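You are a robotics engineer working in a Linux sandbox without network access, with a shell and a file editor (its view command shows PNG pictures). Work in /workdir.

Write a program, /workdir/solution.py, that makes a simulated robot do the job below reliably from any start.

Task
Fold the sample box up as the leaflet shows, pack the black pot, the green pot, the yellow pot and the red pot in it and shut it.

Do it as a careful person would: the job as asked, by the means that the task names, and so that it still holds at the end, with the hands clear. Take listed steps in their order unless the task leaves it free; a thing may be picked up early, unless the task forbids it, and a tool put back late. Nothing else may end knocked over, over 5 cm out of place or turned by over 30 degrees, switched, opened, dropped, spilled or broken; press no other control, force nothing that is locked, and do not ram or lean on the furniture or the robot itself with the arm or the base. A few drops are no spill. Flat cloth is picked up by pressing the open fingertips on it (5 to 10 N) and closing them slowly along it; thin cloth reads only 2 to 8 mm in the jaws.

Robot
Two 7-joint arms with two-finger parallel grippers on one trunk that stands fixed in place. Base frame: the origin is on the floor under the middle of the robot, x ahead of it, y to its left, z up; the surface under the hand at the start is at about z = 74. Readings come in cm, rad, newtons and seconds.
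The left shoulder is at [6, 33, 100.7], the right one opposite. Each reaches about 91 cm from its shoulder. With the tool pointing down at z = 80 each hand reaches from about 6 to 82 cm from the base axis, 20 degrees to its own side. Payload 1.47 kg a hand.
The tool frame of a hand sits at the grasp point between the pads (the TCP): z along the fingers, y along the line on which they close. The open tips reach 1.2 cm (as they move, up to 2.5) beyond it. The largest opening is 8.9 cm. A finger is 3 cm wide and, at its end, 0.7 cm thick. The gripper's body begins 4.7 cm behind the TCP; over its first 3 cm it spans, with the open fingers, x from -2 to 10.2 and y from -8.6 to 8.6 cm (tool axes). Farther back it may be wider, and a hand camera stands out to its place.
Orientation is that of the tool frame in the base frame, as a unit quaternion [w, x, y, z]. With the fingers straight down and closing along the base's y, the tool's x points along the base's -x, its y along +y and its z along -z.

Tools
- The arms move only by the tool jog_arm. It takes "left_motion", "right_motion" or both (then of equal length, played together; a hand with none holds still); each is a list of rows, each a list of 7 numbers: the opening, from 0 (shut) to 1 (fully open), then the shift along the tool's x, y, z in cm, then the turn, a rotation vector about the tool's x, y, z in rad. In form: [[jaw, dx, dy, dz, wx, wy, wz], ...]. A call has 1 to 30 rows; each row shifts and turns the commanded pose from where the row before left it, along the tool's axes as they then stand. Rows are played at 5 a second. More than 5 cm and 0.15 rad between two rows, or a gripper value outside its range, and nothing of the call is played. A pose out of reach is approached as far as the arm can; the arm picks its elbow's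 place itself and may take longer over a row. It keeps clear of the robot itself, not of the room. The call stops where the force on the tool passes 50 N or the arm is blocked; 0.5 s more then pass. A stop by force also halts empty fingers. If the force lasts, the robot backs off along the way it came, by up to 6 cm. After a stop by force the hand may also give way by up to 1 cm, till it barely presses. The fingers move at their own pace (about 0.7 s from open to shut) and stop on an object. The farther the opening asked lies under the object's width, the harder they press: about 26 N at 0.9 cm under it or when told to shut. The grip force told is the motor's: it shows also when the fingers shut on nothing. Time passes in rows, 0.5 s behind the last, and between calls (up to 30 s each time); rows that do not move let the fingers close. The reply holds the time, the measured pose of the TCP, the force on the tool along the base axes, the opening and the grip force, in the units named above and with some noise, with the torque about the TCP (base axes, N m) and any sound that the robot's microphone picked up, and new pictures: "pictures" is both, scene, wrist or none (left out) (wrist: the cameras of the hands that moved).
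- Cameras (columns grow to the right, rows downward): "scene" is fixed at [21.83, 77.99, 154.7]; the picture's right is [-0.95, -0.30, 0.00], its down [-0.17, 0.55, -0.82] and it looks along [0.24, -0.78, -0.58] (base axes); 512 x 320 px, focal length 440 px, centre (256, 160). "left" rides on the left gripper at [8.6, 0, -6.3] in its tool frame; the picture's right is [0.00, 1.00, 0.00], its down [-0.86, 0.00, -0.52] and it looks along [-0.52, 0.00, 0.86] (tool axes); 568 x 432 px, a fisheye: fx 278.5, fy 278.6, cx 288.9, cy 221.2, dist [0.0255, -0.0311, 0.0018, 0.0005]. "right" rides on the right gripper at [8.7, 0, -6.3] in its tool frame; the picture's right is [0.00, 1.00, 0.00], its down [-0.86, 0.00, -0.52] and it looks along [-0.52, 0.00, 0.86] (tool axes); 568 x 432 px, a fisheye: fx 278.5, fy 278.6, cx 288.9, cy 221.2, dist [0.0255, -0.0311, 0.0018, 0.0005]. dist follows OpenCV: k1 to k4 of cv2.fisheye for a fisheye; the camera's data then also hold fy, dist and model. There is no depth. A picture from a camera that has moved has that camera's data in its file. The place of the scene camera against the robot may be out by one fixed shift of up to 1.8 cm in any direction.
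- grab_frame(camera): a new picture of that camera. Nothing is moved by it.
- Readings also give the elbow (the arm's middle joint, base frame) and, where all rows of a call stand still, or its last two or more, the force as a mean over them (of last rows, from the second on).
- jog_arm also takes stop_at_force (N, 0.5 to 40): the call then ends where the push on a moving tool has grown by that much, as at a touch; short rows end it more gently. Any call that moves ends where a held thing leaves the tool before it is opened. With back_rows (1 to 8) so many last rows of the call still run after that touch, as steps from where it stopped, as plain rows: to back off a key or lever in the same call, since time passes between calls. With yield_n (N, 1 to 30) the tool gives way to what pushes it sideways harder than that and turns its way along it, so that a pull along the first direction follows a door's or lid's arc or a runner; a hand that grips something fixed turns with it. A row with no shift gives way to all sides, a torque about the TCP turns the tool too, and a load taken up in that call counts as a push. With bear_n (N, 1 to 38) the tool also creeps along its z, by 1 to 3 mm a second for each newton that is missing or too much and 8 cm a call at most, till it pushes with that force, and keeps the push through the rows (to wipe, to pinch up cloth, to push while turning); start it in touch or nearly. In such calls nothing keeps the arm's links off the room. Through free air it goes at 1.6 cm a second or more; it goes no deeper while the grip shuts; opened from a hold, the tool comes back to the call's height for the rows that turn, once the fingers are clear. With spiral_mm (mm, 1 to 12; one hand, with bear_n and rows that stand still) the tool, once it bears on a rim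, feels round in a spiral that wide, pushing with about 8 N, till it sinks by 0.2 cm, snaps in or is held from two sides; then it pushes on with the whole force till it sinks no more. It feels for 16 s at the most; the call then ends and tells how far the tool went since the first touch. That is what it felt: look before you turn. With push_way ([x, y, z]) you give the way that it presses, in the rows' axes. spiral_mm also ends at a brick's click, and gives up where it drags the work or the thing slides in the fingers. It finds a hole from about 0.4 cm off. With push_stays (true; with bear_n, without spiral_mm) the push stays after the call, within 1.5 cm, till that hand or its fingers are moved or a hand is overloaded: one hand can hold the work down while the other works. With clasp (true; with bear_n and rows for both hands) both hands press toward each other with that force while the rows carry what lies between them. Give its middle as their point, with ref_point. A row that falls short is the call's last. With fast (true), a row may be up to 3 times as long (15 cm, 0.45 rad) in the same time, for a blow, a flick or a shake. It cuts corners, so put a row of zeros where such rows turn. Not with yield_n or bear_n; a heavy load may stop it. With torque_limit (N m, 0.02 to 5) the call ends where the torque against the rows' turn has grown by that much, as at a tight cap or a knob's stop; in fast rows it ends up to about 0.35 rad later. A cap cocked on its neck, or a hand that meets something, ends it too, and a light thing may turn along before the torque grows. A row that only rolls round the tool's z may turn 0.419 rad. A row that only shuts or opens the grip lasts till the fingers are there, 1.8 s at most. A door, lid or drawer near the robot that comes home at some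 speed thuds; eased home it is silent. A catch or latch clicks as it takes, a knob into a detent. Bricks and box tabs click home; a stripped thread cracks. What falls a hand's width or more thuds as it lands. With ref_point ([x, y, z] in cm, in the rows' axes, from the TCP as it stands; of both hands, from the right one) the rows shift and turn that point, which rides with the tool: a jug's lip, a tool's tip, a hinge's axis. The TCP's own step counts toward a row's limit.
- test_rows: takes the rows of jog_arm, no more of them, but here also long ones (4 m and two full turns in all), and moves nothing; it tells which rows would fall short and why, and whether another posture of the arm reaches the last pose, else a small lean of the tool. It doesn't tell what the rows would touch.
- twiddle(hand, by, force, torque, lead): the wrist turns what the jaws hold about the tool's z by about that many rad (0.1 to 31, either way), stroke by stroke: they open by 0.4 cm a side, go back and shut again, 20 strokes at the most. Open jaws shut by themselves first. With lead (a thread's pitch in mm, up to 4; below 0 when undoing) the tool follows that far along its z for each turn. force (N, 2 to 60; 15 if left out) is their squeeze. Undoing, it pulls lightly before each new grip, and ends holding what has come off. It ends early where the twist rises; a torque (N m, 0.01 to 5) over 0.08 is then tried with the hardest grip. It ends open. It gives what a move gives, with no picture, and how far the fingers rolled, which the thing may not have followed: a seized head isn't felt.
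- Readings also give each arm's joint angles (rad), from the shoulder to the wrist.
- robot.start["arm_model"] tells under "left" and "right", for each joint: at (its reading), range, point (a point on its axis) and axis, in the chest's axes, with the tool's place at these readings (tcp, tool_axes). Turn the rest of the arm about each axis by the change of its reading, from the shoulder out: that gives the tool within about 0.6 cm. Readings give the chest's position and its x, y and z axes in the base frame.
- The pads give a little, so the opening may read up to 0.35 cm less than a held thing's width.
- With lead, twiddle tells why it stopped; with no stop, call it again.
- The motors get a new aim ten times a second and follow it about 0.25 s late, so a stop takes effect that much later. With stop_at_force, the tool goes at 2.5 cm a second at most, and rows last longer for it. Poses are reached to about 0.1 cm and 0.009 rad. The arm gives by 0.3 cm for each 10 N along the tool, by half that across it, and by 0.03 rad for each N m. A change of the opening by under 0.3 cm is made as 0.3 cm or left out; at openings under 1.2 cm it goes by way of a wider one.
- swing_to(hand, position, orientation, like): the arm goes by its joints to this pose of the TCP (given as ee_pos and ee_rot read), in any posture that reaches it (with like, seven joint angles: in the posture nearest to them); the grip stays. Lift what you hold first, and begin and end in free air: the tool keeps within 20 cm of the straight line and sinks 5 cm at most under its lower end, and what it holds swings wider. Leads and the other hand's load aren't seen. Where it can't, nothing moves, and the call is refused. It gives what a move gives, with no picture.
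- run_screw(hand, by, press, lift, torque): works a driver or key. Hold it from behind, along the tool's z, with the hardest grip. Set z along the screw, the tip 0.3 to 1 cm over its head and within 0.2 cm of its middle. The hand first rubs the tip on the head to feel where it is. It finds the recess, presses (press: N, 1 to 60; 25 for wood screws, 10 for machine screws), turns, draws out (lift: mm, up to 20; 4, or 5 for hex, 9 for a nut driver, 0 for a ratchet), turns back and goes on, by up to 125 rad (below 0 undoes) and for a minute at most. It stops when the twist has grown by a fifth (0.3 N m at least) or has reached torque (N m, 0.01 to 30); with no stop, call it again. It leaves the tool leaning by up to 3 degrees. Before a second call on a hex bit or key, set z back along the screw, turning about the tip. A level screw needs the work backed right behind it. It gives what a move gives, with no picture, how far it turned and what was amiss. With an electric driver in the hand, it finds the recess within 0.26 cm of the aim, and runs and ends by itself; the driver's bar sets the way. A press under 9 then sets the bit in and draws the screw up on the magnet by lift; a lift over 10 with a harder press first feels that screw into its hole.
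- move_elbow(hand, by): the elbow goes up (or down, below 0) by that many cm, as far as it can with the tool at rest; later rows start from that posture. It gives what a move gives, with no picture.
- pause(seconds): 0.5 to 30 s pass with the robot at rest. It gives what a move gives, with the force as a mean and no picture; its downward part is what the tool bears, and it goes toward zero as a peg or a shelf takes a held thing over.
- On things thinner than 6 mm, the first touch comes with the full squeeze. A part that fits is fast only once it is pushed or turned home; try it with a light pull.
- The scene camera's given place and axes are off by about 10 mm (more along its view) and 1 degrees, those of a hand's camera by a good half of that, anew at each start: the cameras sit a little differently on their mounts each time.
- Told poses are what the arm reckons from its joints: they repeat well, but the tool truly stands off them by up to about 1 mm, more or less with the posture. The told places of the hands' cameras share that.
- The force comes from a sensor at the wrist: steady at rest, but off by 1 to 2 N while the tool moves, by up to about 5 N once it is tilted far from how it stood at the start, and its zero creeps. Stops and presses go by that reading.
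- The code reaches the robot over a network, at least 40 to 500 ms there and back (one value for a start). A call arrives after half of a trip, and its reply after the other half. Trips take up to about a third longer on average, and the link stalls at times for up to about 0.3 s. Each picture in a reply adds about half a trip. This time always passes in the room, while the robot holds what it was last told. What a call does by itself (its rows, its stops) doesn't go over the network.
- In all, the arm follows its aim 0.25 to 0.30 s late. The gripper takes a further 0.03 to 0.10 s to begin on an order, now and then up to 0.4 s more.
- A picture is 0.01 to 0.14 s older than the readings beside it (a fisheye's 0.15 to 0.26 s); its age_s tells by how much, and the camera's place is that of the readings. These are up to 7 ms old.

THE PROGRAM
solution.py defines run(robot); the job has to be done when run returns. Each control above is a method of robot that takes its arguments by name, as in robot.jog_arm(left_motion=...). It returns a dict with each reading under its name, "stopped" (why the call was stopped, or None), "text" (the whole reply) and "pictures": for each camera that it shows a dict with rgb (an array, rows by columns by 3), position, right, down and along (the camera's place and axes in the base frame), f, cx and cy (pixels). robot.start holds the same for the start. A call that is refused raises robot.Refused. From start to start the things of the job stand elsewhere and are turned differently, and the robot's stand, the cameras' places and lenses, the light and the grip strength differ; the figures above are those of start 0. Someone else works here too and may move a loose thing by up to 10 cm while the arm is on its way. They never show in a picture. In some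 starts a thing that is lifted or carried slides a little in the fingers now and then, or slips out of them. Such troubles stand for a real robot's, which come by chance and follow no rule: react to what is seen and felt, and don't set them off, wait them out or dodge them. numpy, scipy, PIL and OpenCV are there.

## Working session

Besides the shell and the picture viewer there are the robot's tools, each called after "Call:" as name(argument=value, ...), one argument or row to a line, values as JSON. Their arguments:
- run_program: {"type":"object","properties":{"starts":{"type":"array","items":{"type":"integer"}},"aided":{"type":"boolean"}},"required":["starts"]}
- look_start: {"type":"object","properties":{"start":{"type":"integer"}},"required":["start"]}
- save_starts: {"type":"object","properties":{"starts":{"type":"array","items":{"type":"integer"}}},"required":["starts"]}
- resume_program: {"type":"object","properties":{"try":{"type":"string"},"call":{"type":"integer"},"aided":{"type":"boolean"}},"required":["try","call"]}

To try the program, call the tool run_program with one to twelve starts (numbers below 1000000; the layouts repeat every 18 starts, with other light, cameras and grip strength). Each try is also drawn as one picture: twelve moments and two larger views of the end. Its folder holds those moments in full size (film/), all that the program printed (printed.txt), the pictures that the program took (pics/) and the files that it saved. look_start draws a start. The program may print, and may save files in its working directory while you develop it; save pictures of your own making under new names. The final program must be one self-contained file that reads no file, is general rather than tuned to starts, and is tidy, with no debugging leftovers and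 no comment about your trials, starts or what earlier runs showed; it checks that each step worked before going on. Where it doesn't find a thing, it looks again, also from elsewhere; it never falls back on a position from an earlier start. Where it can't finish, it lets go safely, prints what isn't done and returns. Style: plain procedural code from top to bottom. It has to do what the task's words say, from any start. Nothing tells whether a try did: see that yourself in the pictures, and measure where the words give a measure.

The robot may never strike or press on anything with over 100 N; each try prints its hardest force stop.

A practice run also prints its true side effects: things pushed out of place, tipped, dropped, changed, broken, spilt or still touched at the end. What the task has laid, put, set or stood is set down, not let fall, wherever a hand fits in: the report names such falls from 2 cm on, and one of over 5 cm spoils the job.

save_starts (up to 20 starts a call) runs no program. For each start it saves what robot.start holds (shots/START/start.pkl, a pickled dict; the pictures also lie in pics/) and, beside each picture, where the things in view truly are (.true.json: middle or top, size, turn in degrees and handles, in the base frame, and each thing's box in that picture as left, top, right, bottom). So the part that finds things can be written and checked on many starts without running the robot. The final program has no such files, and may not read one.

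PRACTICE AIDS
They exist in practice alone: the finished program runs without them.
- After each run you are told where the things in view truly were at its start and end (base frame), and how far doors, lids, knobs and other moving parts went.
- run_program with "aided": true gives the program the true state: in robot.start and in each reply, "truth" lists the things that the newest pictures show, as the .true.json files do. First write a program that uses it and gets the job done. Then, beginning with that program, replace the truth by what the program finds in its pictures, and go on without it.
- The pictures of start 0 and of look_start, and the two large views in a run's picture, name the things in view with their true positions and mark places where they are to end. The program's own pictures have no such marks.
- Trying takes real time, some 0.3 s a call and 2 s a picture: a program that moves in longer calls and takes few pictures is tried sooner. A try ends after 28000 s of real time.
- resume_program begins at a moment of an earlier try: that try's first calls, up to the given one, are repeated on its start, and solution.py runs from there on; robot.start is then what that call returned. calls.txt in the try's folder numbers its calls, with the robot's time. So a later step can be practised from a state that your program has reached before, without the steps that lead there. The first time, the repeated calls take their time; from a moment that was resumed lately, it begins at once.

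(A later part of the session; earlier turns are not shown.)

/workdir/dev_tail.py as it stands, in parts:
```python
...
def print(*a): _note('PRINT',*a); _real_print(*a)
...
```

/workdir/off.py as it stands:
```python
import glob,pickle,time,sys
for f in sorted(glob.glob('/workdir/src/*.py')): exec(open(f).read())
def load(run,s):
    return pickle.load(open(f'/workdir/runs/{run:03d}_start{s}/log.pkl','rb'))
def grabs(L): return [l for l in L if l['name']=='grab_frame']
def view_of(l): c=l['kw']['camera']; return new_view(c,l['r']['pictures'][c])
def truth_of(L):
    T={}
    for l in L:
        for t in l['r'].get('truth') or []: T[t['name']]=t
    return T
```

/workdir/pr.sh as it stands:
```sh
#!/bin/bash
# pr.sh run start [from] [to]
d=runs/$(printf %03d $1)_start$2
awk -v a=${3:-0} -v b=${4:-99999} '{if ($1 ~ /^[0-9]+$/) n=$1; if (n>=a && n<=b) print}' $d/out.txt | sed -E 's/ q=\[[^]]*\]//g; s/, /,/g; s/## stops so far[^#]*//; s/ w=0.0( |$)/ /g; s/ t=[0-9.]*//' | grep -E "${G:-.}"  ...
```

```bash
cd /workdir; for s in 5 14; do echo == $s; G="fold_front\.|PRINT|work.look.snap TRUE.*fw" W=170 ./pr.sh 45 $s 95 230 | sed 's/fold_front\.//; s/_front.move//' | head -75; done
```

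```text
== 5
111 raise | r tip=[0.05,-21.02,0.79] e=[0.0,0.1,0.1] F=[0.1,-0.6,0.0] 
112 raise | r tip=[0.04,-6.7,5.99] e=[0.1,0.1,0.5] F=[-2.6,-1.3,10.6] 
113 raise | r tip=[0.03,-16.4,8.08] e=[0.0,0.1,0.1] F=[0.2,-0.2,0.3] 
116 iron | r tip=[0.13,-10.0,6.53] e=[0.1,0.0,0.1] F=[1.5,-2.1,2.3] 
117 iron | r tip=[-0.05,-8.25,6.03] e=[0.2,-0.0,0.4] F=[1.5,-4.6,8.3] 
118 iron | r tip=[-0.03,-8.2,5.98] e=[0.5,0.4,1.7] F=[-5.5,-1.0,38.5] 
119 iron | r tip=[0.05,-13.45,11.07] e=[0.1,0.0,0.1] F=[0.1,-0.8,0.3] 
120 roll_front.travel | r tip=[-0.06,-13.45,6.64] e=[0.0,0.0,0.1] F=[0.4,-0.7,0.1] w=5.35
121 roll | r tip=[-0.09,-7.77,4.53] e=[-0.0,0.0,0.0] F=[0.2,-1.5,0.0] w=4.67
122 roll | r tip=[-0.02,-7.39,2.87] e=[0.1,0.0,0.1] F=[-0.7,-2.8,3.2] w=3.15
123 roll | r tip=[0.07,-8.2,2.71] e=[0.1,0.1,0.8] F=[-7.3,-4.9,20.3] w=2.8
124 lock | r tip=[0.07,-8.21,2.71] e=[0.1,0.1,0.8] F=[-7.4,-5.3,21.2] w=2.8
125 lock | r tip=[0.05,-8.3,2.76] e=[0.1,0.0,0.6] F=[-5.3,-4.2,14.9] w=2.75
126 lock | r tip=[0.05,-8.25,2.84] e=[0.1,0.1,0.4] F=[-3.3,-2.6,9.2] w=2.73
127 lock | r tip=[0.03,-8.23,2.89] e=[0.1,0.1,0.1] F=[-0.1,-0.8,1.3] w=2.73
128 lock | r tip=[0.0,-8.24,3.49] e=[0.1,0.1,0.4] F=[-3.6,-1.7,10.4] w=0.95
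129 lock | r tip=[0.02,-8.29,3.54] e=[0.1,0.0,0.7] F=[-7.6,-4.1,19.6] w=0.65
130 lock | r tip=[0.03,-8.25,3.53] e=[0.1,0.1,1.0] F=[-10.9,-5.1,27.7] w=0.65
131 lock | r tip=[0.05,-8.21,3.52] e=[0.1,0.1,1.3] F=[-13.7,-5.6,35.2] w=0.65
132 lock | r tip=[0.1,-8.18,3.53] e=[0.2,0.1,1.6] F=[-16.6,-7.2,43.7] w=0.65
133 lock | r tip=[0.1,-8.3,3.53] e=[0.2,0.0,1.9] F=[-2.9,-3.1,7.3] w=0.65 STOP stopped in row 2 (right hand): the force on the tool passed its limit
PRINT fold_front: a move was stopped (stopped in row 2 (right hand): the force on the tool passed its limit at 53 N (the readings are from after the stop); the commanded 
136 work.look.snap TRUE sL=86 eRF=92 eLF=91 eLB=91 fw=51 wt=2 iw=32 box=[42.5,-4.4],0.0
137 work.look.snap TRUE sL=86 eRF=92 eLF=91 eLB=91 fw=51 wt=2 iw=32 box=[42.5,-4.4],0.0
141 roll_front.travel | r tip=[-0.11,-13.39,6.51] e=[-0.0,0.1,-0.0] F=[0.5,-1.0,0.5] w=5.45
142 roll | r tip=[-0.13,-7.7,4.41] e=[-0.0,0.1,-0.0] F=[0.8,-2.1,0.3] w=4.72
143 roll | r tip=[-0.09,-7.48,3.43] e=[-0.0,-0.0,0.7] F=[-7.4,-7.0,19.2] w=3.45
144 roll | r tip=[-0.02,-8.06,3.49] e=[0.0,0.3,1.7] F=[-13.9,-7.1,39.8] w=1.25
145 lock | r tip=[0.05,-8.56,3.65] e=[0.1,-0.2,1.8] F=[-4.1,-3.6,8.5] w=0.4 STOP stopped in row 1 (right hand): the force on the tool passed its lim
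PRINT fold_front: a move was stopped (stopped in row 1 (right hand): the force on the tool passed its limit at 53 N (the readings are from after the stop); the commanded 
148 work.look.snap TRUE sL=86 eRF=92 eLF=91 eLB=91 fw=51 iw=29 box=[42.6,-2.8],0.0
149 work.look.snap TRUE sL=86 eRF=92 eLF=91 eLB=91 fw=51 iw=29 box=[42.6,-2.8],0.0
156 raise | r tip=[-0.01,-21.01,0.49] e=[-0.0,0.1,-0.2] F=[0.3,-0.5,0.3] 
157 raise | r tip=[-0.05,-6.68,6.03] e=[0.1,0.2,0.6] F=[-5.9,-3.9,18.0] 
158 raise | r tip=[-0.04,-16.44,7.74] e=[-0.0,0.1,-0.3] F=[0.1,-0.8,0.3] 
162 iron | r tip=[0.04,-10.07,6.43] e=[0.0,-0.0,0.0] F=[0.1,-1.7,2.2] 
163 iron | r tip=[0.02,-8.5,6.05] e=[0.3,-0.1,0.4] F=[0.4,-6.5,11.2] 
164 iron | r tip=[0.03,-8.08,5.62] e=[0.7,0.7,1.5] F=[-2.8,1.1,31.1] 
165 iron | r tip=[0.02,-13.51,10.95] e=[0.0,-0.0,-0.1] F=[0.2,-0.5,0.1] 
166 roll_front.travel | r tip=[-0.11,-13.53,6.49] e=[-0.0,-0.0,-0.1] F=[0.7,-0.5,0.2] w=5.4
167 roll | r tip=[-0.11,-7.84,4.48] e=[-0.0,-0.0,0.0] F=[-0.8,-0.8,2.6] w=4.67
168 roll | r tip=[0.02,-7.45,2.85] e=[0.1,-0.0,0.1] F=[-0.0,0.9,3.4] w=3.2
169 roll | r tip=[-0.01,-8.16,2.0] e=[0.1,0.2,0.2] F=[0.2,0.2,0.3] w=1.07 STOP stopped in row 10 (right hand): the held thing left the tool; the com
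PRINT fold_front: a move was stopped (stopped in row 10 (right hand): the held thing left the tool; the commanded pose is now the measured one)
171 work.look.snap TRUE sR=88 eRF=90 eLF=90 fw=90 wt=64 iw=116 bw=-2 lid=-1 box=[37.5,-4.5],0.0
172 work.look.snap TRUE sR=88 eRF=90 eLF=90 fw=90 wt=64 iw=116 bw=-2 lid=-1 box=[37.5,-4.5],0.0
174 work.look.snap TRUE sR=88 eRF=90 eLF=90 eRB=90 eLB=91 fw=90 wt=64 iw=116 bw=-2 lid=-1 box=[40.0,-1.5],0.0
175 work.look.snap TRUE sR=88 eRF=90 eLF=90 eRB=90 eLB=91 fw=90 wt=64 iw=116 bw=-2 lid=-1 box=[40.0,-1.5],0.0
177 work.look.snap TRUE sR=88 sL=88 eRF=90 eLF=90 fw=90 wt=64 iw=116 lid=-1 box=[35.0,-8.6],0.0
178 work.look.snap TRUE sR=88 sL=88 eRF=90 eLF=90 fw=90 wt=64 iw=116 lid=-1 box=[35.0,-8.6],0.0
PRINT Not done: the box was not found
== 14
128 raise | r tip=[-0.03,-21.11,0.72] e=[-0.0,0.0,0.0] F=[0.0,-0.3,-0.2] 
129 raise | r tip=[-0.06,-6.8,5.91] e=[0.0,0.1,0.5] F=[-3.8,-1.7,11.3] 
130 raise | r tip=[-0.02,-16.48,8.02] e=[-0.0,0.0,0.0] F=[0.1,0.1,-0.4] 
133 iron | r tip=[0.03,-10.03,6.39] e=[0.0,-0.0,-0.0] F=[0.8,-1.3,0.5] 
134 iron | r tip=[-0.08,-8.33,6.0] e=[0.2,-0.2,0.5] F=[0.1,-5.3,9.8] 
135 iron | r tip=[-0.07,-8.28,5.94] e=[0.5,0.3,1.8] F=[-4.7,-0.7,37.2] 
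136 iron | r tip=[-0.05,-13.45,10.98] e=[-0.0,0.1,-0.0] F=[0.1,-0.4,-0.7] 
137 roll_front.travel | r tip=[-0.11,-13.5,6.59] e=[-0.0,-0.0,0.0] F=[0.0,-0.5,-0.5] w=5.4
138 roll | r tip=[-0.09,-7.86,4.44] e=[-0.0,-0.1,-0.1] F=[0.0,-1.2,-0.5] w=4.68
139 roll | r tip=[-0.08,-7.46,2.8] e=[0.0,-0.0,0.1] F=[-2.3,-2.6,3.1] w=3.12
140 roll | r tip=[-0.02,-8.23,2.9] e=[0.1,0.1,1.0] F=[-12.1,-3.2,29.3] w=2.56
141 lock | r tip=[0.0,-8.28,2.89] e=[0.1,0.0,1.0] F=[-9.4,-3.2,24.5] w=2.56
142 lock | r tip=[-0.01,-8.28,2.91] e=[0.1,0.0,0.7] F=[-4.8,-2.8,17.6] w=2.52
143 lock | r tip=[-0.02,-8.25,2.98] e=[0.1,0.1,0.5] F=[-2.2,-0.8,10.5] w=2.35
144 lock | r tip=[-0.02,-8.16,3.11] e=[0.1,0.2,0.4] F=[-0.4,-0.1,6.5] w=2.04
145 lock | r tip=[0.0,-8.38,3.44] e=[0.1,-0.1,0.4] F=[-4.3,-2.9,9.6] w=0.65
146 lock | r tip=[0.01,-8.35,3.44] e=[0.1,-0.0,0.7] F=[-6.2,-3.9,16.8] w=0.65
147 lock | r tip=[0.02,-8.36,3.44] e=[0.1,-0.0,1.0] F=[-10.6,-4.0,24.8] w=0.65
148 lock | r tip=[0.04,-8.35,3.43] e=[0.1,-0.0,1.2] F=[-13.7,-4.5,32.6] w=0.65
149 lock | r tip=[0.06,-8.36,3.43] e=[0.1,-0.0,1.5] F=[-14.8,-4.5,39.2] w=0.65
150 lock | r tip=[0.12,-8.34,3.49] e=[0.2,-0.0,1.9] F=[-2.0,-1.4,1.7] w=0.65 STOP stopped in row 3 (right hand): the force on the tool passed its li
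PRINT fold_front: a move was stopped (stopped in row 3 (right hand): the force on the tool passed its limit at 51 N (the readings are from after the stop); the commanded 
153 work.look.snap TRUE sL=87 eRF=90 eLF=92 eLB=91 fw=51 wt=3 iw=33 box=[47.3,-4.3],0.0
154 work.look.snap TRUE sL=87 eRF=90 eLF=92 eLB=91 fw=51 wt=3 iw=33 box=[47.3,-4.3],0.0
158 roll_front.travel | r tip=[-0.14,-13.53,6.4] e=[-0.1,-0.0,-0.2] F=[-0.2,-0.7,-0.3] w=5.4
159 roll | r tip=[-0.13,-7.81,4.35] e=[-0.1,-0.0,-0.1] F=[-0.4,-1.8,-0.3] w=4.68
160 roll | r tip=[-0.06,-7.56,3.34] e=[0.0,-0.1,0.6] F=[-7.3,-6.2,18.4] w=3.36
161 roll | r tip=[0.01,-8.11,3.4] e=[0.1,0.2,1.6] F=[-14.3,-6.1,38.4] w=1.24
162 lock | r tip=[0.04,-8.47,3.61] e=[0.1,-0.1,1.8] F=[-3.5,-2.5,5.5] w=0.6 STOP stopped in row 1 (right hand): the force on the tool passed its lim
PRINT fold_front: a move was stopped (stopped in row 1 (right hand): the force on the tool passed its limit at 52 N (the readings are from after the stop); the commanded 
166 work.look.snap TRUE sL=86 eRF=90 eLF=92 eLB=91 fw=51 iw=32 box=[47.3,-2.8],0.0
167 work.look.snap TRUE sL=86 eRF=90 eLF=92 eLB=91 fw=51 iw=32 box=[47.3,-2.8],0.0
171 roll_front.travel | r tip=[-0.12,-13.49,6.56] e=[-0.0,0.0,0.0] F=[-0.1,-0.3,-0.4] w=5.4
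172 roll | r tip=[-0.11,-7.85,4.5] e=[-0.0,-0.0,0.1] F=[0.4,-1.4,-0.5] w=4.72
173 roll | r tip=[-0.07,-7.52,3.6] e=[0.0,-0.1,0.9] F=[-9.0,-5.9,19.4] w=3.31
174 roll | r tip=[0.04,-8.17,3.57] e=[0.1,0.2,1.8] F=[-13.0,-7.4,35.0] w=1.12
175 lock | r tip=[0.06,-8.55,3.62] e=[0.1,-0.2,1.8] F=[-14.8,-12.3,37.4] w=0.32
176 lock | r tip=[0.08,-8.53,3.62] e=[0.1,-0.2,2.1] F=[-16.7,-13.6,43.2] w=0.32
177 lock | r tip=[0.17,-8.51,3.65] e=[0.2,-0.2,2.4] F=[-1.1,-2.7,7.0] w=0.32 STOP stopped in row 2 (right hand): the force on the tool passed its li
PRINT fold_front: a move was stopped (stopped in row 2 (right hand): the force on the tool passed its limit at 56 N (the readings are from after the stop); the commanded 
180 work.look.snap TRUE sL=86 eRF=90 eLF=92 eLB=91 fw=52 wt=1 iw=22 box=[47.5,-1.4],0.0
181 work.look.snap TRUE sL=86 eRF=90 eLF=92 eLB=91 fw=52 wt=1 iw=22 box=[47.5,-1.4],0.0
187 iron | r tip=[0.04,-10.05,6.35] e=[0.0,-0.0,-0.1] F=[0.7,-1.2,-0.3] 
188 iron | r tip=[-0.09,-8.43,6.0] e=[0.3,-0.1,0.5] F=[1.8,-5.1,9.7] 
189 iron | r tip=[-0.08,-8.22,5.53] e=[0.6,0.6,1.6] F=[-0.3,1.6,27.5] 
190 iron | r tip=[-0.06,-13.6,10.83] e=[-0.1,-0.1,-0.2] F=[0.1,0.1,-0.6] 
191 roll_front.travel | r tip=[-0.16,-13.55,6.43] e=[-0.1,-0.0,-0.1] F=[0.1,-0.7,-0.6] w=5.4
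192 roll | r tip=[-0.1,-7.88,4.4] e=[-0.0,-0.1,-0.0] F=[0.6,-0.4,1.4] w=4.72
193 roll | r tip=[-0.08,-7.45,2.65] e=[0.0,-0.0,-0.0] F=[-0.3,2.2,1.6] w=3.24
194 roll | r tip=[-0.04,-8.15,2.01] e=[0.1,0.2,0.2] F=[-0.6,3.4,5.2] w=1.27
195 lock | r tip=[-0.04,-8.31,2.01] e=[0.1,0.0,0.2] F=[-0.7,2.4,5.2] w=0.92
196 lock | r tip=[-0.04,-8.3,2.01] e=[0.1,0.0,0.5] F=[-5.0,0.1,12.5] w=0.92
197 lock | r tip=[-0.03,-8.3,2.01] e=[0.1,0.0,0.8] F=[-5.6,-0.5,18.0] w=0.92
198 lock | r tip=[0.01,-8.29,1.88] e=[0.1,0.1,1.0] F=[-6.5,-1.4,21.8] w=0.92
199 lock | r tip=[0.1,-8.27,1.55] e=[0.2,0.1,0.9] F=[-4.9,-2.5,21.2] w=0.92
200 lock | r tip=[0.19,-8.29,1.3] e=[0.3,0.1,1.0] F=[-5.2,-2.8,22.1] w=0.92
201 lock | r tip=[0.24,-8.3,1.09] e=[0.3,0.0,1.1] F=[-4.5,-2.1,22.1] w=0.92
202 lock | r tip=[0.3,-8.31,0.76] e=[0.4,0.0,1.0] F=[-3.4,-1.9,22.3] w=0.92
203 lock | r tip=[0.32,-8.29,0.52] e=[0.4,0.1,1.1] F=[-2.4,-2.2,22.3] w=0.92
204 lock | r tip=[-0.18,-8.43,6.32] e=[-0.1,-0.1,-0.1] F=[0.3,-0.2,-0.9] w=3.52
205 lock | l tip=[-0.77,14.99,8.95] e=[-0.0,-0.0,-0.2] F=[0.1,0.5,-0.1] | r tip=[0.06,-8.33,7.87] e=[0.1,-0.0,-0.1] F=[0.3,-0.3,-0.4] 
206 lock | r tip=[0.02,-8.35,6.43] e=[0.0,-0.0,-0.1] F=[0.1,-0.0,-0.4] 
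209 work.look.snap TRUE sL=89 eRF=90 eLF=90 eLB=91 fw=90 wt=84 iw=95 box=[47.5,-1.4],0.0
210 work.look.snap TRUE sL=89 eRF=90 eLF=90 eLB=91 fw=90 wt=84 iw=95 box=[47.5,-1.4],0.0
```

```bash
cd /workdir; for s in 17; do echo == $s; G="fold_front\.|PRINT|work.look.snap TRUE.*fw" W=170 ./pr.sh 45 $s 95 230 | sed 's/fold_front\.//; s/_front.move//' | head -45; done; echo == 3;  W=200 ./pr.sh 45 3 66 76
```

```text
== 17
154 raise | l tip=[0.24,-21.08,0.68] e=[0.2,-0.0,-0.0] F=[-0.2,-0.3,-0.1] 
155 raise | l tip=[0.21,-6.7,5.87] e=[0.3,-0.2,0.4] F=[-1.7,-1.8,9.7] 
156 raise | l tip=[0.18,-16.49,7.97] e=[0.2,-0.0,-0.0] F=[-0.2,-0.4,0.0] 
160 iron | l tip=[0.05,-10.03,6.53] e=[0.0,-0.1,0.1] F=[-0.4,-1.6,0.0] 
161 iron | l tip=[0.0,-8.55,6.0] e=[0.2,-0.0,0.3] F=[0.9,-4.3,5.7] 
162 iron | l tip=[0.01,-8.44,5.9] e=[0.5,-0.6,1.7] F=[-6.2,-2.5,35.2] 
163 iron | l tip=[0.01,-13.53,10.96] e=[0.0,0.0,-0.0] F=[-0.4,-0.3,-0.2] 
164 roll_front.travel | l tip=[-0.17,-13.51,6.62] e=[-0.1,-0.0,0.0] F=[-0.4,-0.4,0.0] w=5.4
165 roll | l tip=[-0.12,-7.84,4.54] e=[-0.0,0.0,0.1] F=[-0.7,-1.0,-0.5] w=4.72
166 roll | l tip=[-0.13,-7.5,2.75] e=[-0.0,0.1,0.0] F=[-0.4,-1.2,-0.6] w=3.2
167 roll | l tip=[-0.04,-7.98,2.71] e=[0.0,-0.4,0.9] F=[-19.3,-6.8,42.7] w=2.76
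168 lock | l tip=[-0.03,-7.9,2.68] e=[0.0,-0.5,0.8] F=[-15.5,-5.0,35.5] w=2.76
169 lock | l tip=[0.07,-7.91,2.84] e=[0.1,-0.5,0.7] F=[-5.8,-2.1,10.0] w=2.68 STOP stopped in row 4 (left hand): the force on the tool passed its li
PRINT fold_front: a move was stopped (stopped in row 4 (left hand): the force on the tool passed its limit at 50 N (the readings are from after the stop); the commanded p
172 work.look.snap TRUE sR=86 eRF=90 eLF=92 eRB=89 fw=50 wt=3 iw=42 box=[37.6,4.8],179.0
173 work.look.snap TRUE sR=86 eRF=90 eLF=92 eRB=89 fw=50 wt=3 iw=42 box=[37.6,4.8],179.0
177 roll_front.travel | l tip=[-0.14,-13.63,6.46] e=[-0.1,0.1,-0.1] F=[-0.5,-0.2,0.0] w=5.45
178 roll | l tip=[-0.12,-7.94,4.33] e=[-0.0,0.1,-0.1] F=[-0.7,-1.0,-0.1] w=4.67
179 roll | l tip=[-0.09,-7.6,2.71] e=[-0.0,0.1,-0.0] F=[-1.8,-2.8,2.9] w=3.28
180 roll | l tip=[-0.06,-8.16,2.68] e=[-0.0,-0.2,0.8] F=[-9.8,-3.9,31.7] w=2.84
181 lock | l tip=[-0.05,-8.15,2.69] e=[0.0,-0.2,0.8] F=[-10.4,-4.0,29.9] w=2.84
182 lock | l tip=[-0.02,-8.24,2.74] e=[0.0,-0.1,0.6] F=[-5.2,-3.0,21.6] w=2.81
183 lock | l tip=[-0.01,-8.27,2.84] e=[0.1,-0.1,0.4] F=[-0.8,-0.5,11.8] w=2.72
184 lock | l tip=[-0.01,-8.23,2.99] e=[0.1,-0.1,0.3] F=[-5.1,-1.0,12.3] w=2.44
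185 lock | l tip=[-0.01,-8.26,3.08] e=[0.1,-0.1,0.1] F=[-0.8,1.4,5.1] w=2.28
186 lock | l tip=[-0.01,-8.57,3.46] e=[0.1,0.2,0.1] F=[0.0,-4.5,8.8] w=0.64
187 lock | l tip=[-0.01,-8.58,3.46] e=[0.1,0.2,0.4] F=[-7.8,-8.1,22.0] w=0.64
188 lock | l tip=[-0.0,-8.54,3.46] e=[0.1,0.1,0.7] F=[-9.6,-10.4,32.3] w=0.64
189 lock | l tip=[0.04,-8.49,3.42] e=[0.1,0.1,1.0] F=[-13.3,-13.2,44.0] w=0.64
190 lock | l tip=[0.1,-8.39,3.45] e=[0.2,-0.0,1.3] F=[-2.2,-1.1,9.5] w=0.6 STOP stopped in row 2 (left hand): the force on the tool passed its limit
PRINT fold_front: a move was stopped (stopped in row 2 (left hand): the force on the tool passed its limit at 62 N (the readings are from after the stop); the commanded p
193 work.look.snap TRUE sR=85 eRF=90 eLF=92 eRB=89 fw=52 wt=2 iw=34 box=[37.7,3.0],179.0
194 work.look.snap TRUE sR=85 eRF=90 eLF=92 eRB=89 fw=52 wt=2 iw=34 box=[37.7,3.0],179.0
198 roll_front.travel | l tip=[-0.08,-13.64,6.54] e=[-0.0,0.1,-0.0] F=[-0.6,-0.4,0.2] w=5.45
199 roll | l tip=[-0.08,-7.9,4.41] e=[0.0,0.1,-0.0] F=[-0.5,-1.5,0.3] w=4.67
200 roll | l tip=[-0.01,-7.58,3.39] e=[0.1,0.1,0.7] F=[-6.7,-6.5,22.0] w=3.44
201 roll | l tip=[0.1,-8.1,3.42] e=[0.2,-0.3,1.6] F=[-1.1,-0.9,0.1] w=1.28 STOP stopped in row 8 (left hand): the force on the tool passed its limit
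PRINT fold_front: a move was stopped (stopped in row 8 (left hand): the force on the tool passed its limit at 53 N (the readings are from after the stop); the commanded p
204 work.look.snap TRUE sR=85 eRF=90 eLF=92 eRB=89 fw=52 iw=34 box=[37.7,1.1],179.0
205 work.look.snap TRUE sR=85 eRF=90 eLF=92 eRB=89 fw=52 iw=34 box=[37.7,1.1],179.0
210 roll_front.travel | l tip=[-0.03,-13.6,6.47] e=[0.0,0.1,-0.1] F=[-0.3,-0.5,0.3] w=5.4
211 roll | l tip=[0.0,-7.85,4.41] e=[0.1,0.0,-0.0] F=[-0.6,-1.3,0.4] w=4.64
212 roll | l tip=[0.01,-7.5,3.4] e=[0.1,0.0,0.7] F=[-6.3,-7.4,21.8] w=3.44
213 roll | l tip=[0.1,-8.03,3.4] e=[0.1,-0.4,1.6] F=[-0.2,-0.7,-0.1] w=2.16 STOP stopped in row 9 (left hand): the force on the tool passed its limi
PRINT fold_front: a move was stopped (stopped in row 9 (left hand): the force on the tool passed its limit at 51 N (the readings are from after the stop); the commanded p
== 3
66 fold_inward.fold_panel.move | l tip=[11.09,-6.33,3.04] e=[-0.1,-0.1,-0.2] F=[-0.3,-0.3,-0.2] 
67 look.go_to_lookouts.travel | l tip=[-5.56,-9.87,18.83] e=[-0.0,-0.1,-0.2] F=[-0.0,-0.2,-0.1] | r tip=[-5.6,20.05,18.97] e=[-0.1,-0.1,-0.0] F=[-0.3,-1.0,0.3] 
68 look.go_to_lookouts.travel | l tip=[-5.51,-10.01,19.03] e=[0.0,0.0,0.0] F=[-0.0,-0.2,-0.1] 
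69 work.look.snap TRUE sR=86 eRF=-10 eLF=-12 eRB=-10 box=[32.3,5.9],-180.0
70 work.look.snap TRUE sR=86 eRF=-10 eLF=-12 eRB=-10 box=[32.3,5.9],-180.0
   FIT [32.21,5.88,0.33] 499 1.0 ns=86 nfe=-9 nbe=-9 fs=87 ffe=-12 fbe=-12 0.5s 
71 hold_down.come_down.travel | l tip=[0.07,-2.59,9.21] e=[0.1,0.0,0.0] F=[-0.1,-0.6,-0.5] 
72 hold_down.come_down.move | l tip=[0.03,-2.52,2.06] e=[0.0,-0.1,0.0] F=[-0.1,-0.4,-0.3] 
73 hold_down.press.move | l tip=[0.01,-2.63,0.75] e=[0.5,-0.5,1.1] F=[-2.8,0.3,3.0] STOP stopped in row 7 (left hand): the force on the tool passed its limit at 60 N (the readings are from after the 
PRINT fold_ears: a move was stopped (stopped in row 7 (left hand): the force on the tool passed its limit at 60 N (the readings are from after the stop); the commanded pose is now the measured one)
74 look.go_to_lookouts.travel | l tip=[-5.48,-10.02,18.92] e=[0.0,0.0,-0.1] F=[-0.1,0.1,-0.1] | r tip=[-5.51,19.97,18.97] e=[-0.0,0.0,-0.0] F=[-0.2,-0.9,0.1] 
75 work.look.snap TRUE sR=86 eRF=-10 eLF=-12 eRB=-10 box=[32.3,5.9],-180.0
76 work.look.snap TRUE sR=86 eRF=-10 eLF=-12 eRB=-10 box=[32.3,5.9],-180.0
   FIT [32.21,5.88,0.35] 497 0.99 ns=86 nfe=-9 nbe=-9 fs=87 ffe=-12 fbe=-12 0.5s 
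```

```bash
cd /workdir; for a in "45 14" "41 6" "41 0"; do echo == $a; G="lock_front|iron_front.move|roll_front.move|click" W=230 ./pr.sh $a 95 230 | sed 's/fold_front\.//; s/_front.move//' | tail -19; done; grep -h "lock_front" runs/045_start2/out.txt | head -3; python - <<'E'
import pickle
for r,s in ((45,2),(45,14),(45,5),(45,17),(41,6),(41,0)):
    L=pickle.load(open(f'/workdir/runs/{r:03d}_start{s}/log.pkl','rb'))
    g=[(l['n'],l['r'][h+'_gripper_force'],l['r'][h+'_grip_width']) for l in L if 'lock_front' in l['tag'] for h in ('left','right') if h+'_motion' in l['kw']]
    print(r,s,g[:3],g[-6:-4])
E
```

```text
== 45 14
188 iron | r tip=[-0.09,-8.43,6.0] e=[0.3,-0.1,0.5] F=[1.8,-5.1,9.7] 
189 iron | r tip=[-0.08,-8.22,5.53] e=[0.6,0.6,1.6] F=[-0.3,1.6,27.5] 
190 iron | r tip=[-0.06,-13.6,10.83] e=[-0.1,-0.1,-0.2] F=[0.1,0.1,-0.6] 
192 roll | r tip=[-0.1,-7.88,4.4] e=[-0.0,-0.1,-0.0] F=[0.6,-0.4,1.4] w=4.72
193 roll | r tip=[-0.08,-7.45,2.65] e=[0.0,-0.0,-0.0] F=[-0.3,2.2,1.6] w=3.24
194 roll | r tip=[-0.04,-8.15,2.01] e=[0.1,0.2,0.2] F=[-0.6,3.4,5.2] w=1.27
195 lock | r tip=[-0.04,-8.31,2.01] e=[0.1,0.0,0.2] F=[-0.7,2.4,5.2] w=0.92
196 lock | r tip=[-0.04,-8.3,2.01] e=[0.1,0.0,0.5] F=[-5.0,0.1,12.5] w=0.92
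197 lock | r tip=[-0.03,-8.3,2.01] e=[0.1,0.0,0.8] F=[-5.6,-0.5,18.0] w=0.92
198 lock | r tip=[0.01,-8.29,1.88] e=[0.1,0.1,1.0] F=[-6.5,-1.4,21.8] w=0.92
199 lock | r tip=[0.1,-8.27,1.55] e=[0.2,0.1,0.9] F=[-4.9,-2.5,21.2] w=0.92
200 lock | r tip=[0.19,-8.29,1.3] e=[0.3,0.1,1.0] F=[-5.2,-2.8,22.1] w=0.92
201 lock | r tip=[0.24,-8.3,1.09] e=[0.3,0.0,1.1] F=[-4.5,-2.1,22.1] w=0.92
202 lock | r tip=[0.3,-8.31,0.76] e=[0.4,0.0,1.0] F=[-3.4,-1.9,22.3] w=0.92
203 lock | r tip=[0.32,-8.29,0.52] e=[0.4,0.1,1.1] F=[-2.4,-2.2,22.3] w=0.92
204 lock | r tip=[-0.18,-8.43,6.32] e=[-0.1,-0.1,-0.1] F=[0.3,-0.2,-0.9] w=3.52
205 lock | l tip=[-0.77,14.99,8.95] e=[-0.0,-0.0,-0.2] F=[0.1,0.5,-0.1] | r tip=[0.06,-8.33,7.87] e=[0.1,-0.0,-0.1] F=[0.3,-0.3,-0.4] 
206 lock | r tip=[0.02,-8.35,6.43] e=[0.0,-0.0,-0.1] F=[0.1,-0.0,-0.4] 
207 lock_front.press.move | r tip=[0.05,-8.28,5.37] e=[0.9,0.4,1.7] F=[0.5,0.3,29.7] ## heard: click,click
== 41 6
109 iron | r tip=[0.06,-10.0,6.46] e=[0.1,0.0,0.0] F=[0.1,-1.4,2.0] 
110 iron | r tip=[-0.1,-8.31,6.02] e=[0.2,-0.1,0.4] F=[0.9,-4.4,9.9] 
111 iron | r tip=[-0.09,-8.25,5.51] e=[0.5,0.4,1.3] F=[-2.5,0.1,27.5] 
112 iron | r tip=[-0.01,-13.53,11.04] e=[-0.0,-0.0,0.0] F=[-0.7,-0.1,0.7] 
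114 roll | r tip=[-0.06,-7.8,4.51] e=[0.0,0.0,0.0] F=[-0.4,-0.5,2.4] w=4.72
115 roll | r tip=[-0.04,-7.41,2.8] e=[0.0,-0.0,0.0] F=[-0.1,0.7,3.1] w=3.24
116 roll | r tip=[-0.04,-8.12,2.25] e=[0.0,0.2,0.4] F=[-1.7,0.9,10.0] w=1.36
117 lock | r tip=[-0.04,-8.32,2.17] e=[0.0,0.0,0.3] F=[-2.3,-0.4,7.7] w=0.94
118 lock | r tip=[-0.04,-8.3,2.16] e=[0.0,0.0,0.6] F=[-4.9,-2.4,15.3] w=0.94
119 lock | r tip=[-0.03,-8.3,2.16] e=[0.1,0.0,0.9] F=[-7.5,-4.4,23.2] w=0.94
120 lock | r tip=[-0.01,-8.28,2.15] e=[0.1,0.1,1.2] F=[-10.3,-6.7,31.0] w=0.94
121 lock | r tip=[0.05,-8.27,1.95] e=[0.1,0.1,1.3] F=[-10.2,-7.4,32.6] w=0.94
122 lock | r tip=[0.14,-8.29,1.72] e=[0.2,0.0,1.3] F=[-8.8,-6.2,32.5] w=0.94
123 lock | r tip=[0.2,-8.27,1.44] e=[0.3,0.1,1.4] F=[-7.7,-6.8,32.8] w=0.94
124 lock | r tip=[0.27,-8.3,1.15] e=[0.3,0.0,1.4] F=[-6.8,-5.8,32.4] w=0.94 ## heard: click,click
125 lock | r tip=[-0.09,-8.28,6.85] e=[-0.0,0.0,0.0] F=[-0.7,0.1,0.7] w=3.51
126 lock | l tip=[-0.84,14.93,9.4] e=[-0.1,-0.1,0.1] F=[0.2,0.0,0.0] | r tip=[0.06,-8.24,7.99] e=[0.1,0.1,-0.0] F=[-0.5,-0.0,0.8] 
127 lock | r tip=[0.03,-8.29,6.5] e=[0.0,0.0,-0.0] F=[-0.6,-0.0,0.7] 
128 lock_front.press.move | r tip=[-0.01,-8.22,5.41] e=[0.7,0.4,1.5] F=[-1.6,0.2,28.7] 
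== 41 0
116 iron | l tip=[0.15,-9.94,6.52] e=[0.1,-0.1,0.1] F=[1.0,-0.9,2.0] 
117 iron | l tip=[0.09,-8.43,6.17] e=[0.3,-0.0,0.5] F=[1.4,-4.7,10.2] 
118 iron | l tip=[0.1,-8.27,5.63] e=[0.6,-0.7,1.4] F=[-1.7,1.9,27.6] 
119 iron | l tip=[0.09,-13.38,11.03] e=[0.1,-0.1,0.0] F=[0.2,0.5,0.7] 
121 roll | l tip=[0.07,-7.73,4.58] e=[0.2,-0.1,0.1] F=[0.7,0.1,1.7] w=4.74
122 roll | l tip=[-0.03,-7.19,2.82] e=[0.1,-0.3,0.1] F=[0.2,3.3,1.3] w=3.15
123 roll | l tip=[0.06,-7.95,2.12] e=[0.1,-0.4,0.3] F=[-0.9,5.1,5.1] w=1.29
124 lock | l tip=[0.09,-8.11,2.13] e=[0.2,-0.3,0.3] F=[-0.0,3.0,3.0] w=0.96
125 lock | l tip=[0.09,-8.1,2.13] e=[0.2,-0.3,0.6] F=[-4.1,0.3,13.6] w=0.93
126 lock | l tip=[0.1,-8.09,2.12] e=[0.2,-0.3,0.9] F=[-7.1,-2.1,24.0] w=0.93
127 lock | l tip=[0.1,-8.1,2.02] e=[0.2,-0.3,1.1] F=[-8.3,-2.2,28.6] w=0.93
128 lock | l tip=[0.18,-8.1,1.75] e=[0.3,-0.3,1.1] F=[-7.5,-2.0,29.1] w=0.96
129 lock | l tip=[0.26,-8.09,1.49] e=[0.3,-0.3,1.1] F=[-6.6,-2.1,29.2] w=0.96
130 lock | l tip=[0.31,-8.11,1.21] e=[0.4,-0.3,1.2] F=[-5.4,-3.0,29.5] w=0.93
131 lock | l tip=[0.39,-8.11,0.95] e=[0.5,-0.3,1.2] F=[-5.5,-2.8,29.8] w=0.96 ## heard: click,click
132 lock | l tip=[0.05,-8.23,6.84] e=[0.1,-0.1,0.0] F=[0.3,0.6,0.8] w=3.51
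133 lock | l tip=[0.15,-8.18,8.08] e=[0.1,-0.1,0.1] F=[0.2,0.6,0.7] | r tip=[-0.81,14.97,9.3] e=[-0.1,0.1,0.2] F=[0.3,0.7,0.0] 
134 lock | l tip=[0.12,-8.11,6.55] e=[0.1,-0.2,0.0] F=[0.3,0.8,1.1] 
135 lock_front.press.move | l tip=[0.13,-8.08,5.46] e=[0.8,-0.5,1.3] F=[-1.0,-0.8,28.8] 
148 t=435.1 fold_front.lock_front.move | r tip=[-0.01, -7.97, 1.91] e=[0.1, 0.4, 0.0] F=[3.1, 7.6, -0.2] w=0.92 q=[-0.2, 0.3, 0.6, 2.3, -0.4, 0.6, 0.7]
149 t=436.8 fold_front.lock_front.move | r tip=[-0.01, -7.97, 1.9] e=[0.1, 0.4, 0.3] F=[-0.2, 4.9, 4.1] w=0.92 q=[-0.2, 0.4, 0.6, 2.3, -0.4, 0.6, 0.7]
150 t=438.4 fold_front.lock_front.move | r tip=[-0.01, -7.98, 1.89] e=[0.1, 0.4, 0.6] F=[-4.1, 2.6, 13.6] w=0.92 q=[-0.2, 0.4, 0.6, 2.3, -0.4, 0.6, 0.7]
45 2 [(148, 27.0, 0.92), (149, 27.6, 0.92), (150, 27.4, 0.92)] [(176, 0.2, 3.52), (177, 22.8, 0.0)]
45 14 [(141, 19.3, 2.56), (142, 18.6, 2.52), (143, 20.3, 2.35)] [(203, 20.7, 0.92), (204, 0.1, 3.52)]
45 5 [(124, 20.0, 2.8), (125, 17.8, 2.75), (126, 20.5, 2.73)] [(129, 13.1, 0.65), (130, 13.3, 0.65)]
45 17 [(168, 18.9, 2.76), (169, 18.0, 2.68), (181, 19.8, 2.84)] [(186, 17.3, 0.64), (187, 17.2, 0.64)]
41 6 [(117, 26.5, 0.94), (118, 26.9, 0.94), (119, 26.6, 0.94)] [(124, 26.5, 0.94), (125, 0.1, 3.51)]
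41 0 [(124, 22.3, 0.96), (125, 22.0, 0.93), (126, 23.0, 0.93)] [(131, 22.0, 0.96), (132, 0.1, 3.51)]
```

View /workdir/runs/045_start2/film.png

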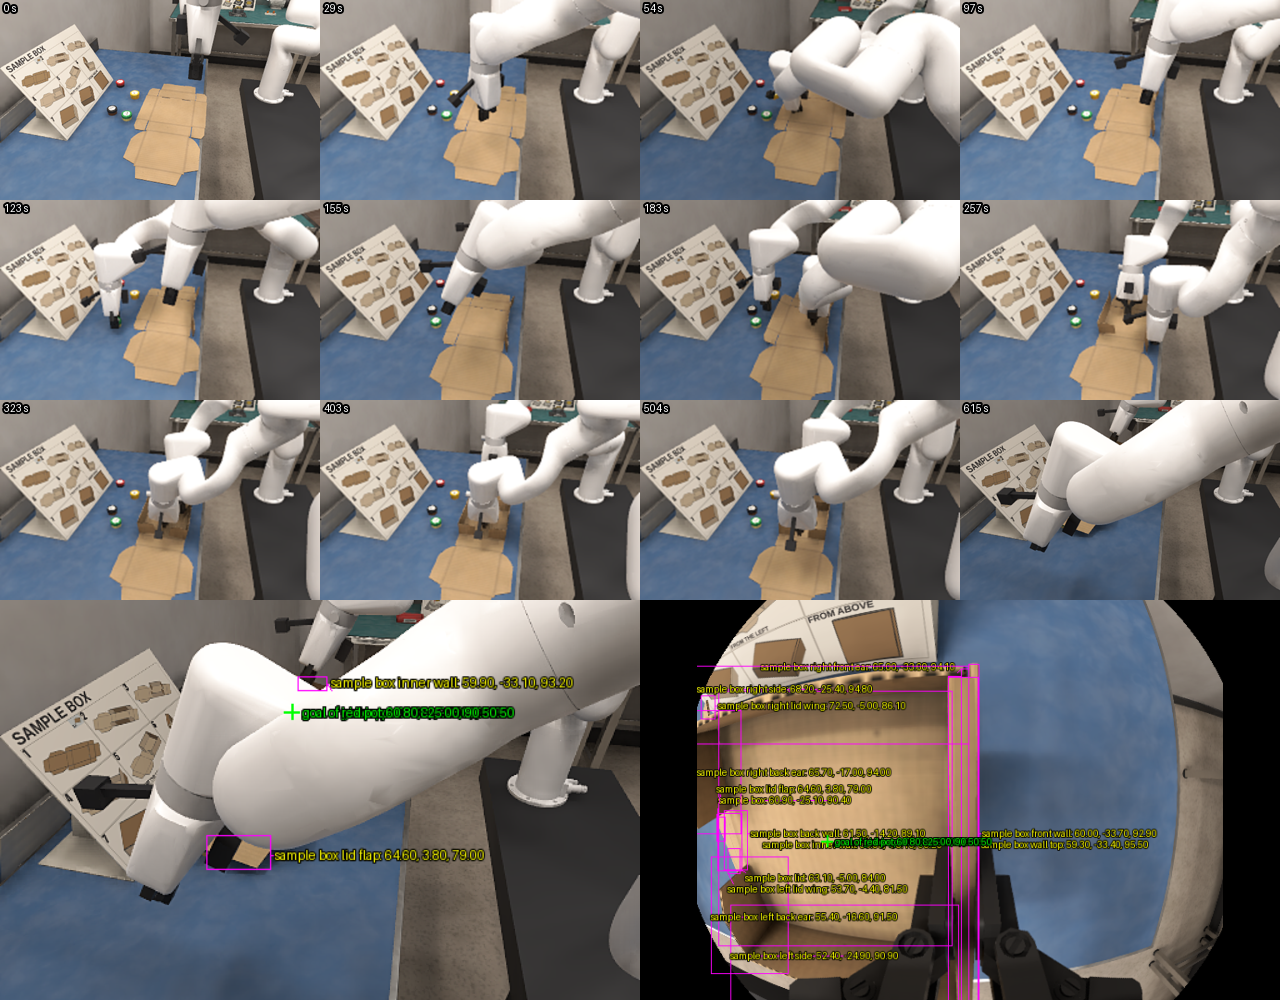

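```bash
cd /workdir; cat clear.py; cat kin.py | head -60; W=250 ./pr.sh 45 2 190 194; python - <<'E'
import pickle
L=pickle.load(open('/workdir/runs/045_start2/log.pkl','rb'))
m=L[0]['now']['arm model']
for h in m: print(h,m[h]['range'],m[h]['point'],m[h]['tcp'])
E
```

```text
exec(open('/workdir/off.py').read())
# hand as boxes: (x0,x1,y0,y1,h0,h1), h above the shut tip
def hand_boxes(op=0.):
    o=op/2; lift=finger_reach(0)-finger_reach(op); B={}
    for s in (1,-1):
        B[f'pad{s}']=(-1.5,1.5,*sorted((s*o,s*(o+.45))),lift,1+lift)
        B[f'fing{s}']=(-1.5,1.5,*sorted((s*o,s*(o+1.3))),1+lift,4.3+lift)
        B[f'linkA{s}']=(-1.5,1.5,*sorted((s*o*.7,s*(o*.9+2.4))),4.5+lift,5.4+lift)
        B[f'linkB{s}']=(-1.5,1.5,*sorted((s*o*.5,s*(o*.85+3.9))),5.4+lift,6.3+lift)
        B[f'linkC{s}']=(-1.5,1.5,*sorted((0,s*(o*.8+5.2))),6.3+lift,8)
    B.update(palm=(-2.7,2.7,-5.3,5.3,7.2,9),body=(-3.8,3.8,-5.3,5.3,9,14),neck=(-4,4,-4,4,14,22),wrist=(-5.5,5.5,-5.5,5.5,22,32),
      cam=(7.7,11.4,-2,2,7.7,11),strut=(6,9.5,-1,1,11,14),strut2=(3.8,7,-1,1,14,17),dark=(-5.7,-3.8,-2.5,2.5,9.5,13.3))
    return B
_C={}
def model(op):
    op=round(op*2)/2
    if op not in _C:
        B=hand_boxes(op); A=np.array(list(B.values())); R=finger_reach(0)
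        lo=np.c_[A[:,0],A[:,2],R-A[:,5]]; hi=np.c_[A[:,1],A[:,3],R-A[:,4]]; P=[];N=[]
        for i,(l,h) in enumerate(zip(lo,hi)):
            for ax in range(3):
                n=int(np.ceil((h[ax]-l[ax])/1.2))+1
                for a in (0,1):
                    for b in (0,1):
                        p=np.zeros((n,3)); p[:,ax]=np.linspace(l[ax],h[ax],n); p[:,(ax+1)%3]=(l,h)[a][(ax+1)%3]; p[:,(ax+2)%3]=(l,h)[b][(ax+2)%3]; P.append(p); N+=[i]*n
        P=np.vstack(P); _,k=np.unique(P.round(2),axis=0,return_index=True)
        _C[op]=((lo+hi)/2,(hi-lo)/2,P[k],np.array(N)[k],list(B))
    return _C[op]
def sdf(aim,pts,skip=0):
    c,h,_,_,names=model(aim[2]); q=np.abs(((pts-aim[0])@aim[1])[:,None]-c)-h
    d=np.linalg.norm(np.maximum(q,0),axis=2)+np.minimum(q.max(2),0)
    if skip: d[:,[i for i,n in enumerate(names) if n.startswith(skip)]]=99
    i,j=np.unravel_index(d.argmin(),d.shape); return d[i,j],i,names[j]
def hh(a,b):
    out=[]
    for x,y,f in ((a,b,0),(b,a,1)):
        _,_,P,N,names=model(y[2]); d,i,n=sdf(x,P@y[1].T+y[0]); out.append((round(d,2),(n,names[N[i]])[::1-2*f]))
    return min(out)
def hbox(a,angles,only=None,skip=('pad',)):
    names=list(PANELS); ch=np.array([i for i in range(len(RIM_POINT)) if only is None or names[RIM_PANEL[i]] in only])
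    d,i,n=sdf(a,rim_in_base(now['place'],angles,ch,0),skip); return round(d-.15,2),n,names[RIM_PANEL[ch[i]]]
def trajectories(L):
    """per call: list of {hand: aim} for every row"""
    prev=None
    for l in L:
        if l['name']=='jog_arm' and prev is not None:
            cur=dict(prev); n=len(next(v for k,v in l['kw'].items() if k.endswith('motion'))); seq=[]
            for i in range(n):
                for h in HANDS:
                    if h+'_motion' in l['kw']:
                        r=l['kw'][h+'_motion'][i]; p,R,_=cur[h]; cur[h]=(p+R@r[1:4],R@Rotation.from_rotvec(r[4:]).as_matrix(),r[0]*FULL_OPENING)
                seq.append(dict(cur))
            yield l,seq
        if l['name']!='grab_frame':
            now['reply']=l['r']; prev={h:(*tool_pose(h),l['r'][h+'_grip_width']) for h in HANDS}
if __name__=='__main__':
    L=load(int(sys.argv[1]),int(sys.argv[2])); lim=float(sys.argv[3]) if len(sys.argv)>3 else 1.
    for l,seq in trajectories(L):
        now.update(l['now']); d=min((*hh(s['left'],s['right']),i) for i,s in enumerate(seq))
        if d[0]<lim: print(l['n'],l['tag'],'HH',d,len(seq))
        up=[n for n,a in now['angles'].items() if a>20]
        if up:
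            for h in HANDS:
                if h+'_motion' in l['kw']:
                    d=min((*hbox(s[h],now['angles'],up,('pad','fing')),i) for i,s in enumerate(seq))
                    if d[0]<lim/3: print(l['n'],l['tag'],'BOX',h,d,len(seq))
import numpy as np
from scipy.spatial.transform import Rotation as Rot
def fk(m,q):
    R=np.eye(3); t=np.array([0,0,100.7]); P=[];A=[]
    for p,a,q0,qi in zip(np.array(m['point']),np.array(m['axis']),m['at'],q):
        P.append(R@p+t); A.append(R@a)
        D=Rot.from_rotvec(a/np.linalg.norm(a)*(qi-q0)).as_matrix()
        t=t+R@(p-D@p); R=R@D
    return R@np.array(m['tcp'])+t, R@np.array(m['tool_axes']).T, np.array(P), np.array(A)
def jac(m,q):
    p,R,P,A=fk(m,q); return np.vstack([np.cross(A,p-P).T,A.T])
190 fold_front.roll_front.move | r tip=[0.04,-7.09,2.99] e=[0.1,1.2,1.1] F=[-6.3,13.1,18.1] w=3.56
191 fold_front.lock_front.move | r tip=[-0.14,-8.15,1.78] e=[-0.1,0.2,-0.0] F=[0.2,-1.6,0.2] w=1.04 STOP stopped in row 3 (right hand): the held thing left the tool; the commanded pose is now the measured one
PRINT fold_front: a move was stopped (stopped in row 3 (right hand): the held thing left the tool; the commanded pose is now the measured one)
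192 work.attempt.let_go | r tip=[-0.06,-7.91,1.84] e=[0.1,0.2,0.0] F=[0.7,1.7,1.3] w=3.08
193 look.go_to_lookouts.travel | l tip=[-5.49,20.0,18.85] e=[0.0,0.0,-0.2] F=[0.3,0.5,0.1] | r tip=[-5.49,-10.13,18.91] e=[0.0,-0.1,-0.0] F=[-0.4,-0.4,-0.5] w=0.92
194 work.look.snap TRUE sL=91 eRF=90 eLF=90 fw=90 wt=59 iw=121 bw=-2 lid=-2 box=[43.1,-7.4],0.0
left [[-3.05433, 3.05433], [-2.02458, 2.05949], [-3.05433, 3.05433], [-0.05236, 3.15905], [-3.05433, 3.05433], [-1.65806, 3.10669], [-3.05433, 3.05433]] [[6.0, 33.0, 0.0], [6.0, 33.0, 0.0], [1.2, 37.02, 28.62], [5.2, 33.81, 29.74], [32.59, 11.83, 29.57], [32.59, 11.83, 29.57], [38.51, 7.08, 19.86]] [38.51, 7.08, 4.88]
right [[-3.05433, 3.05433], [-2.02458, 2.05949], [-3.05433, 3.05433], [-0.05236, 3.15905], [-3.05433, 3.05433], [-1.65806, 3.10669], [-3.05433, 3.05433]] [[6.0, -33.0, 0.0], [6.0, -33.0, 0.0], [0.0, -46.32, 25.4], [4.91, -45.44, 27.02], [38.33, -34.67, 27.28], [38.33, -34.67, 27.28], [45.34, -31.71, 17.58]] [45.34, -31.71, 2.6]
```

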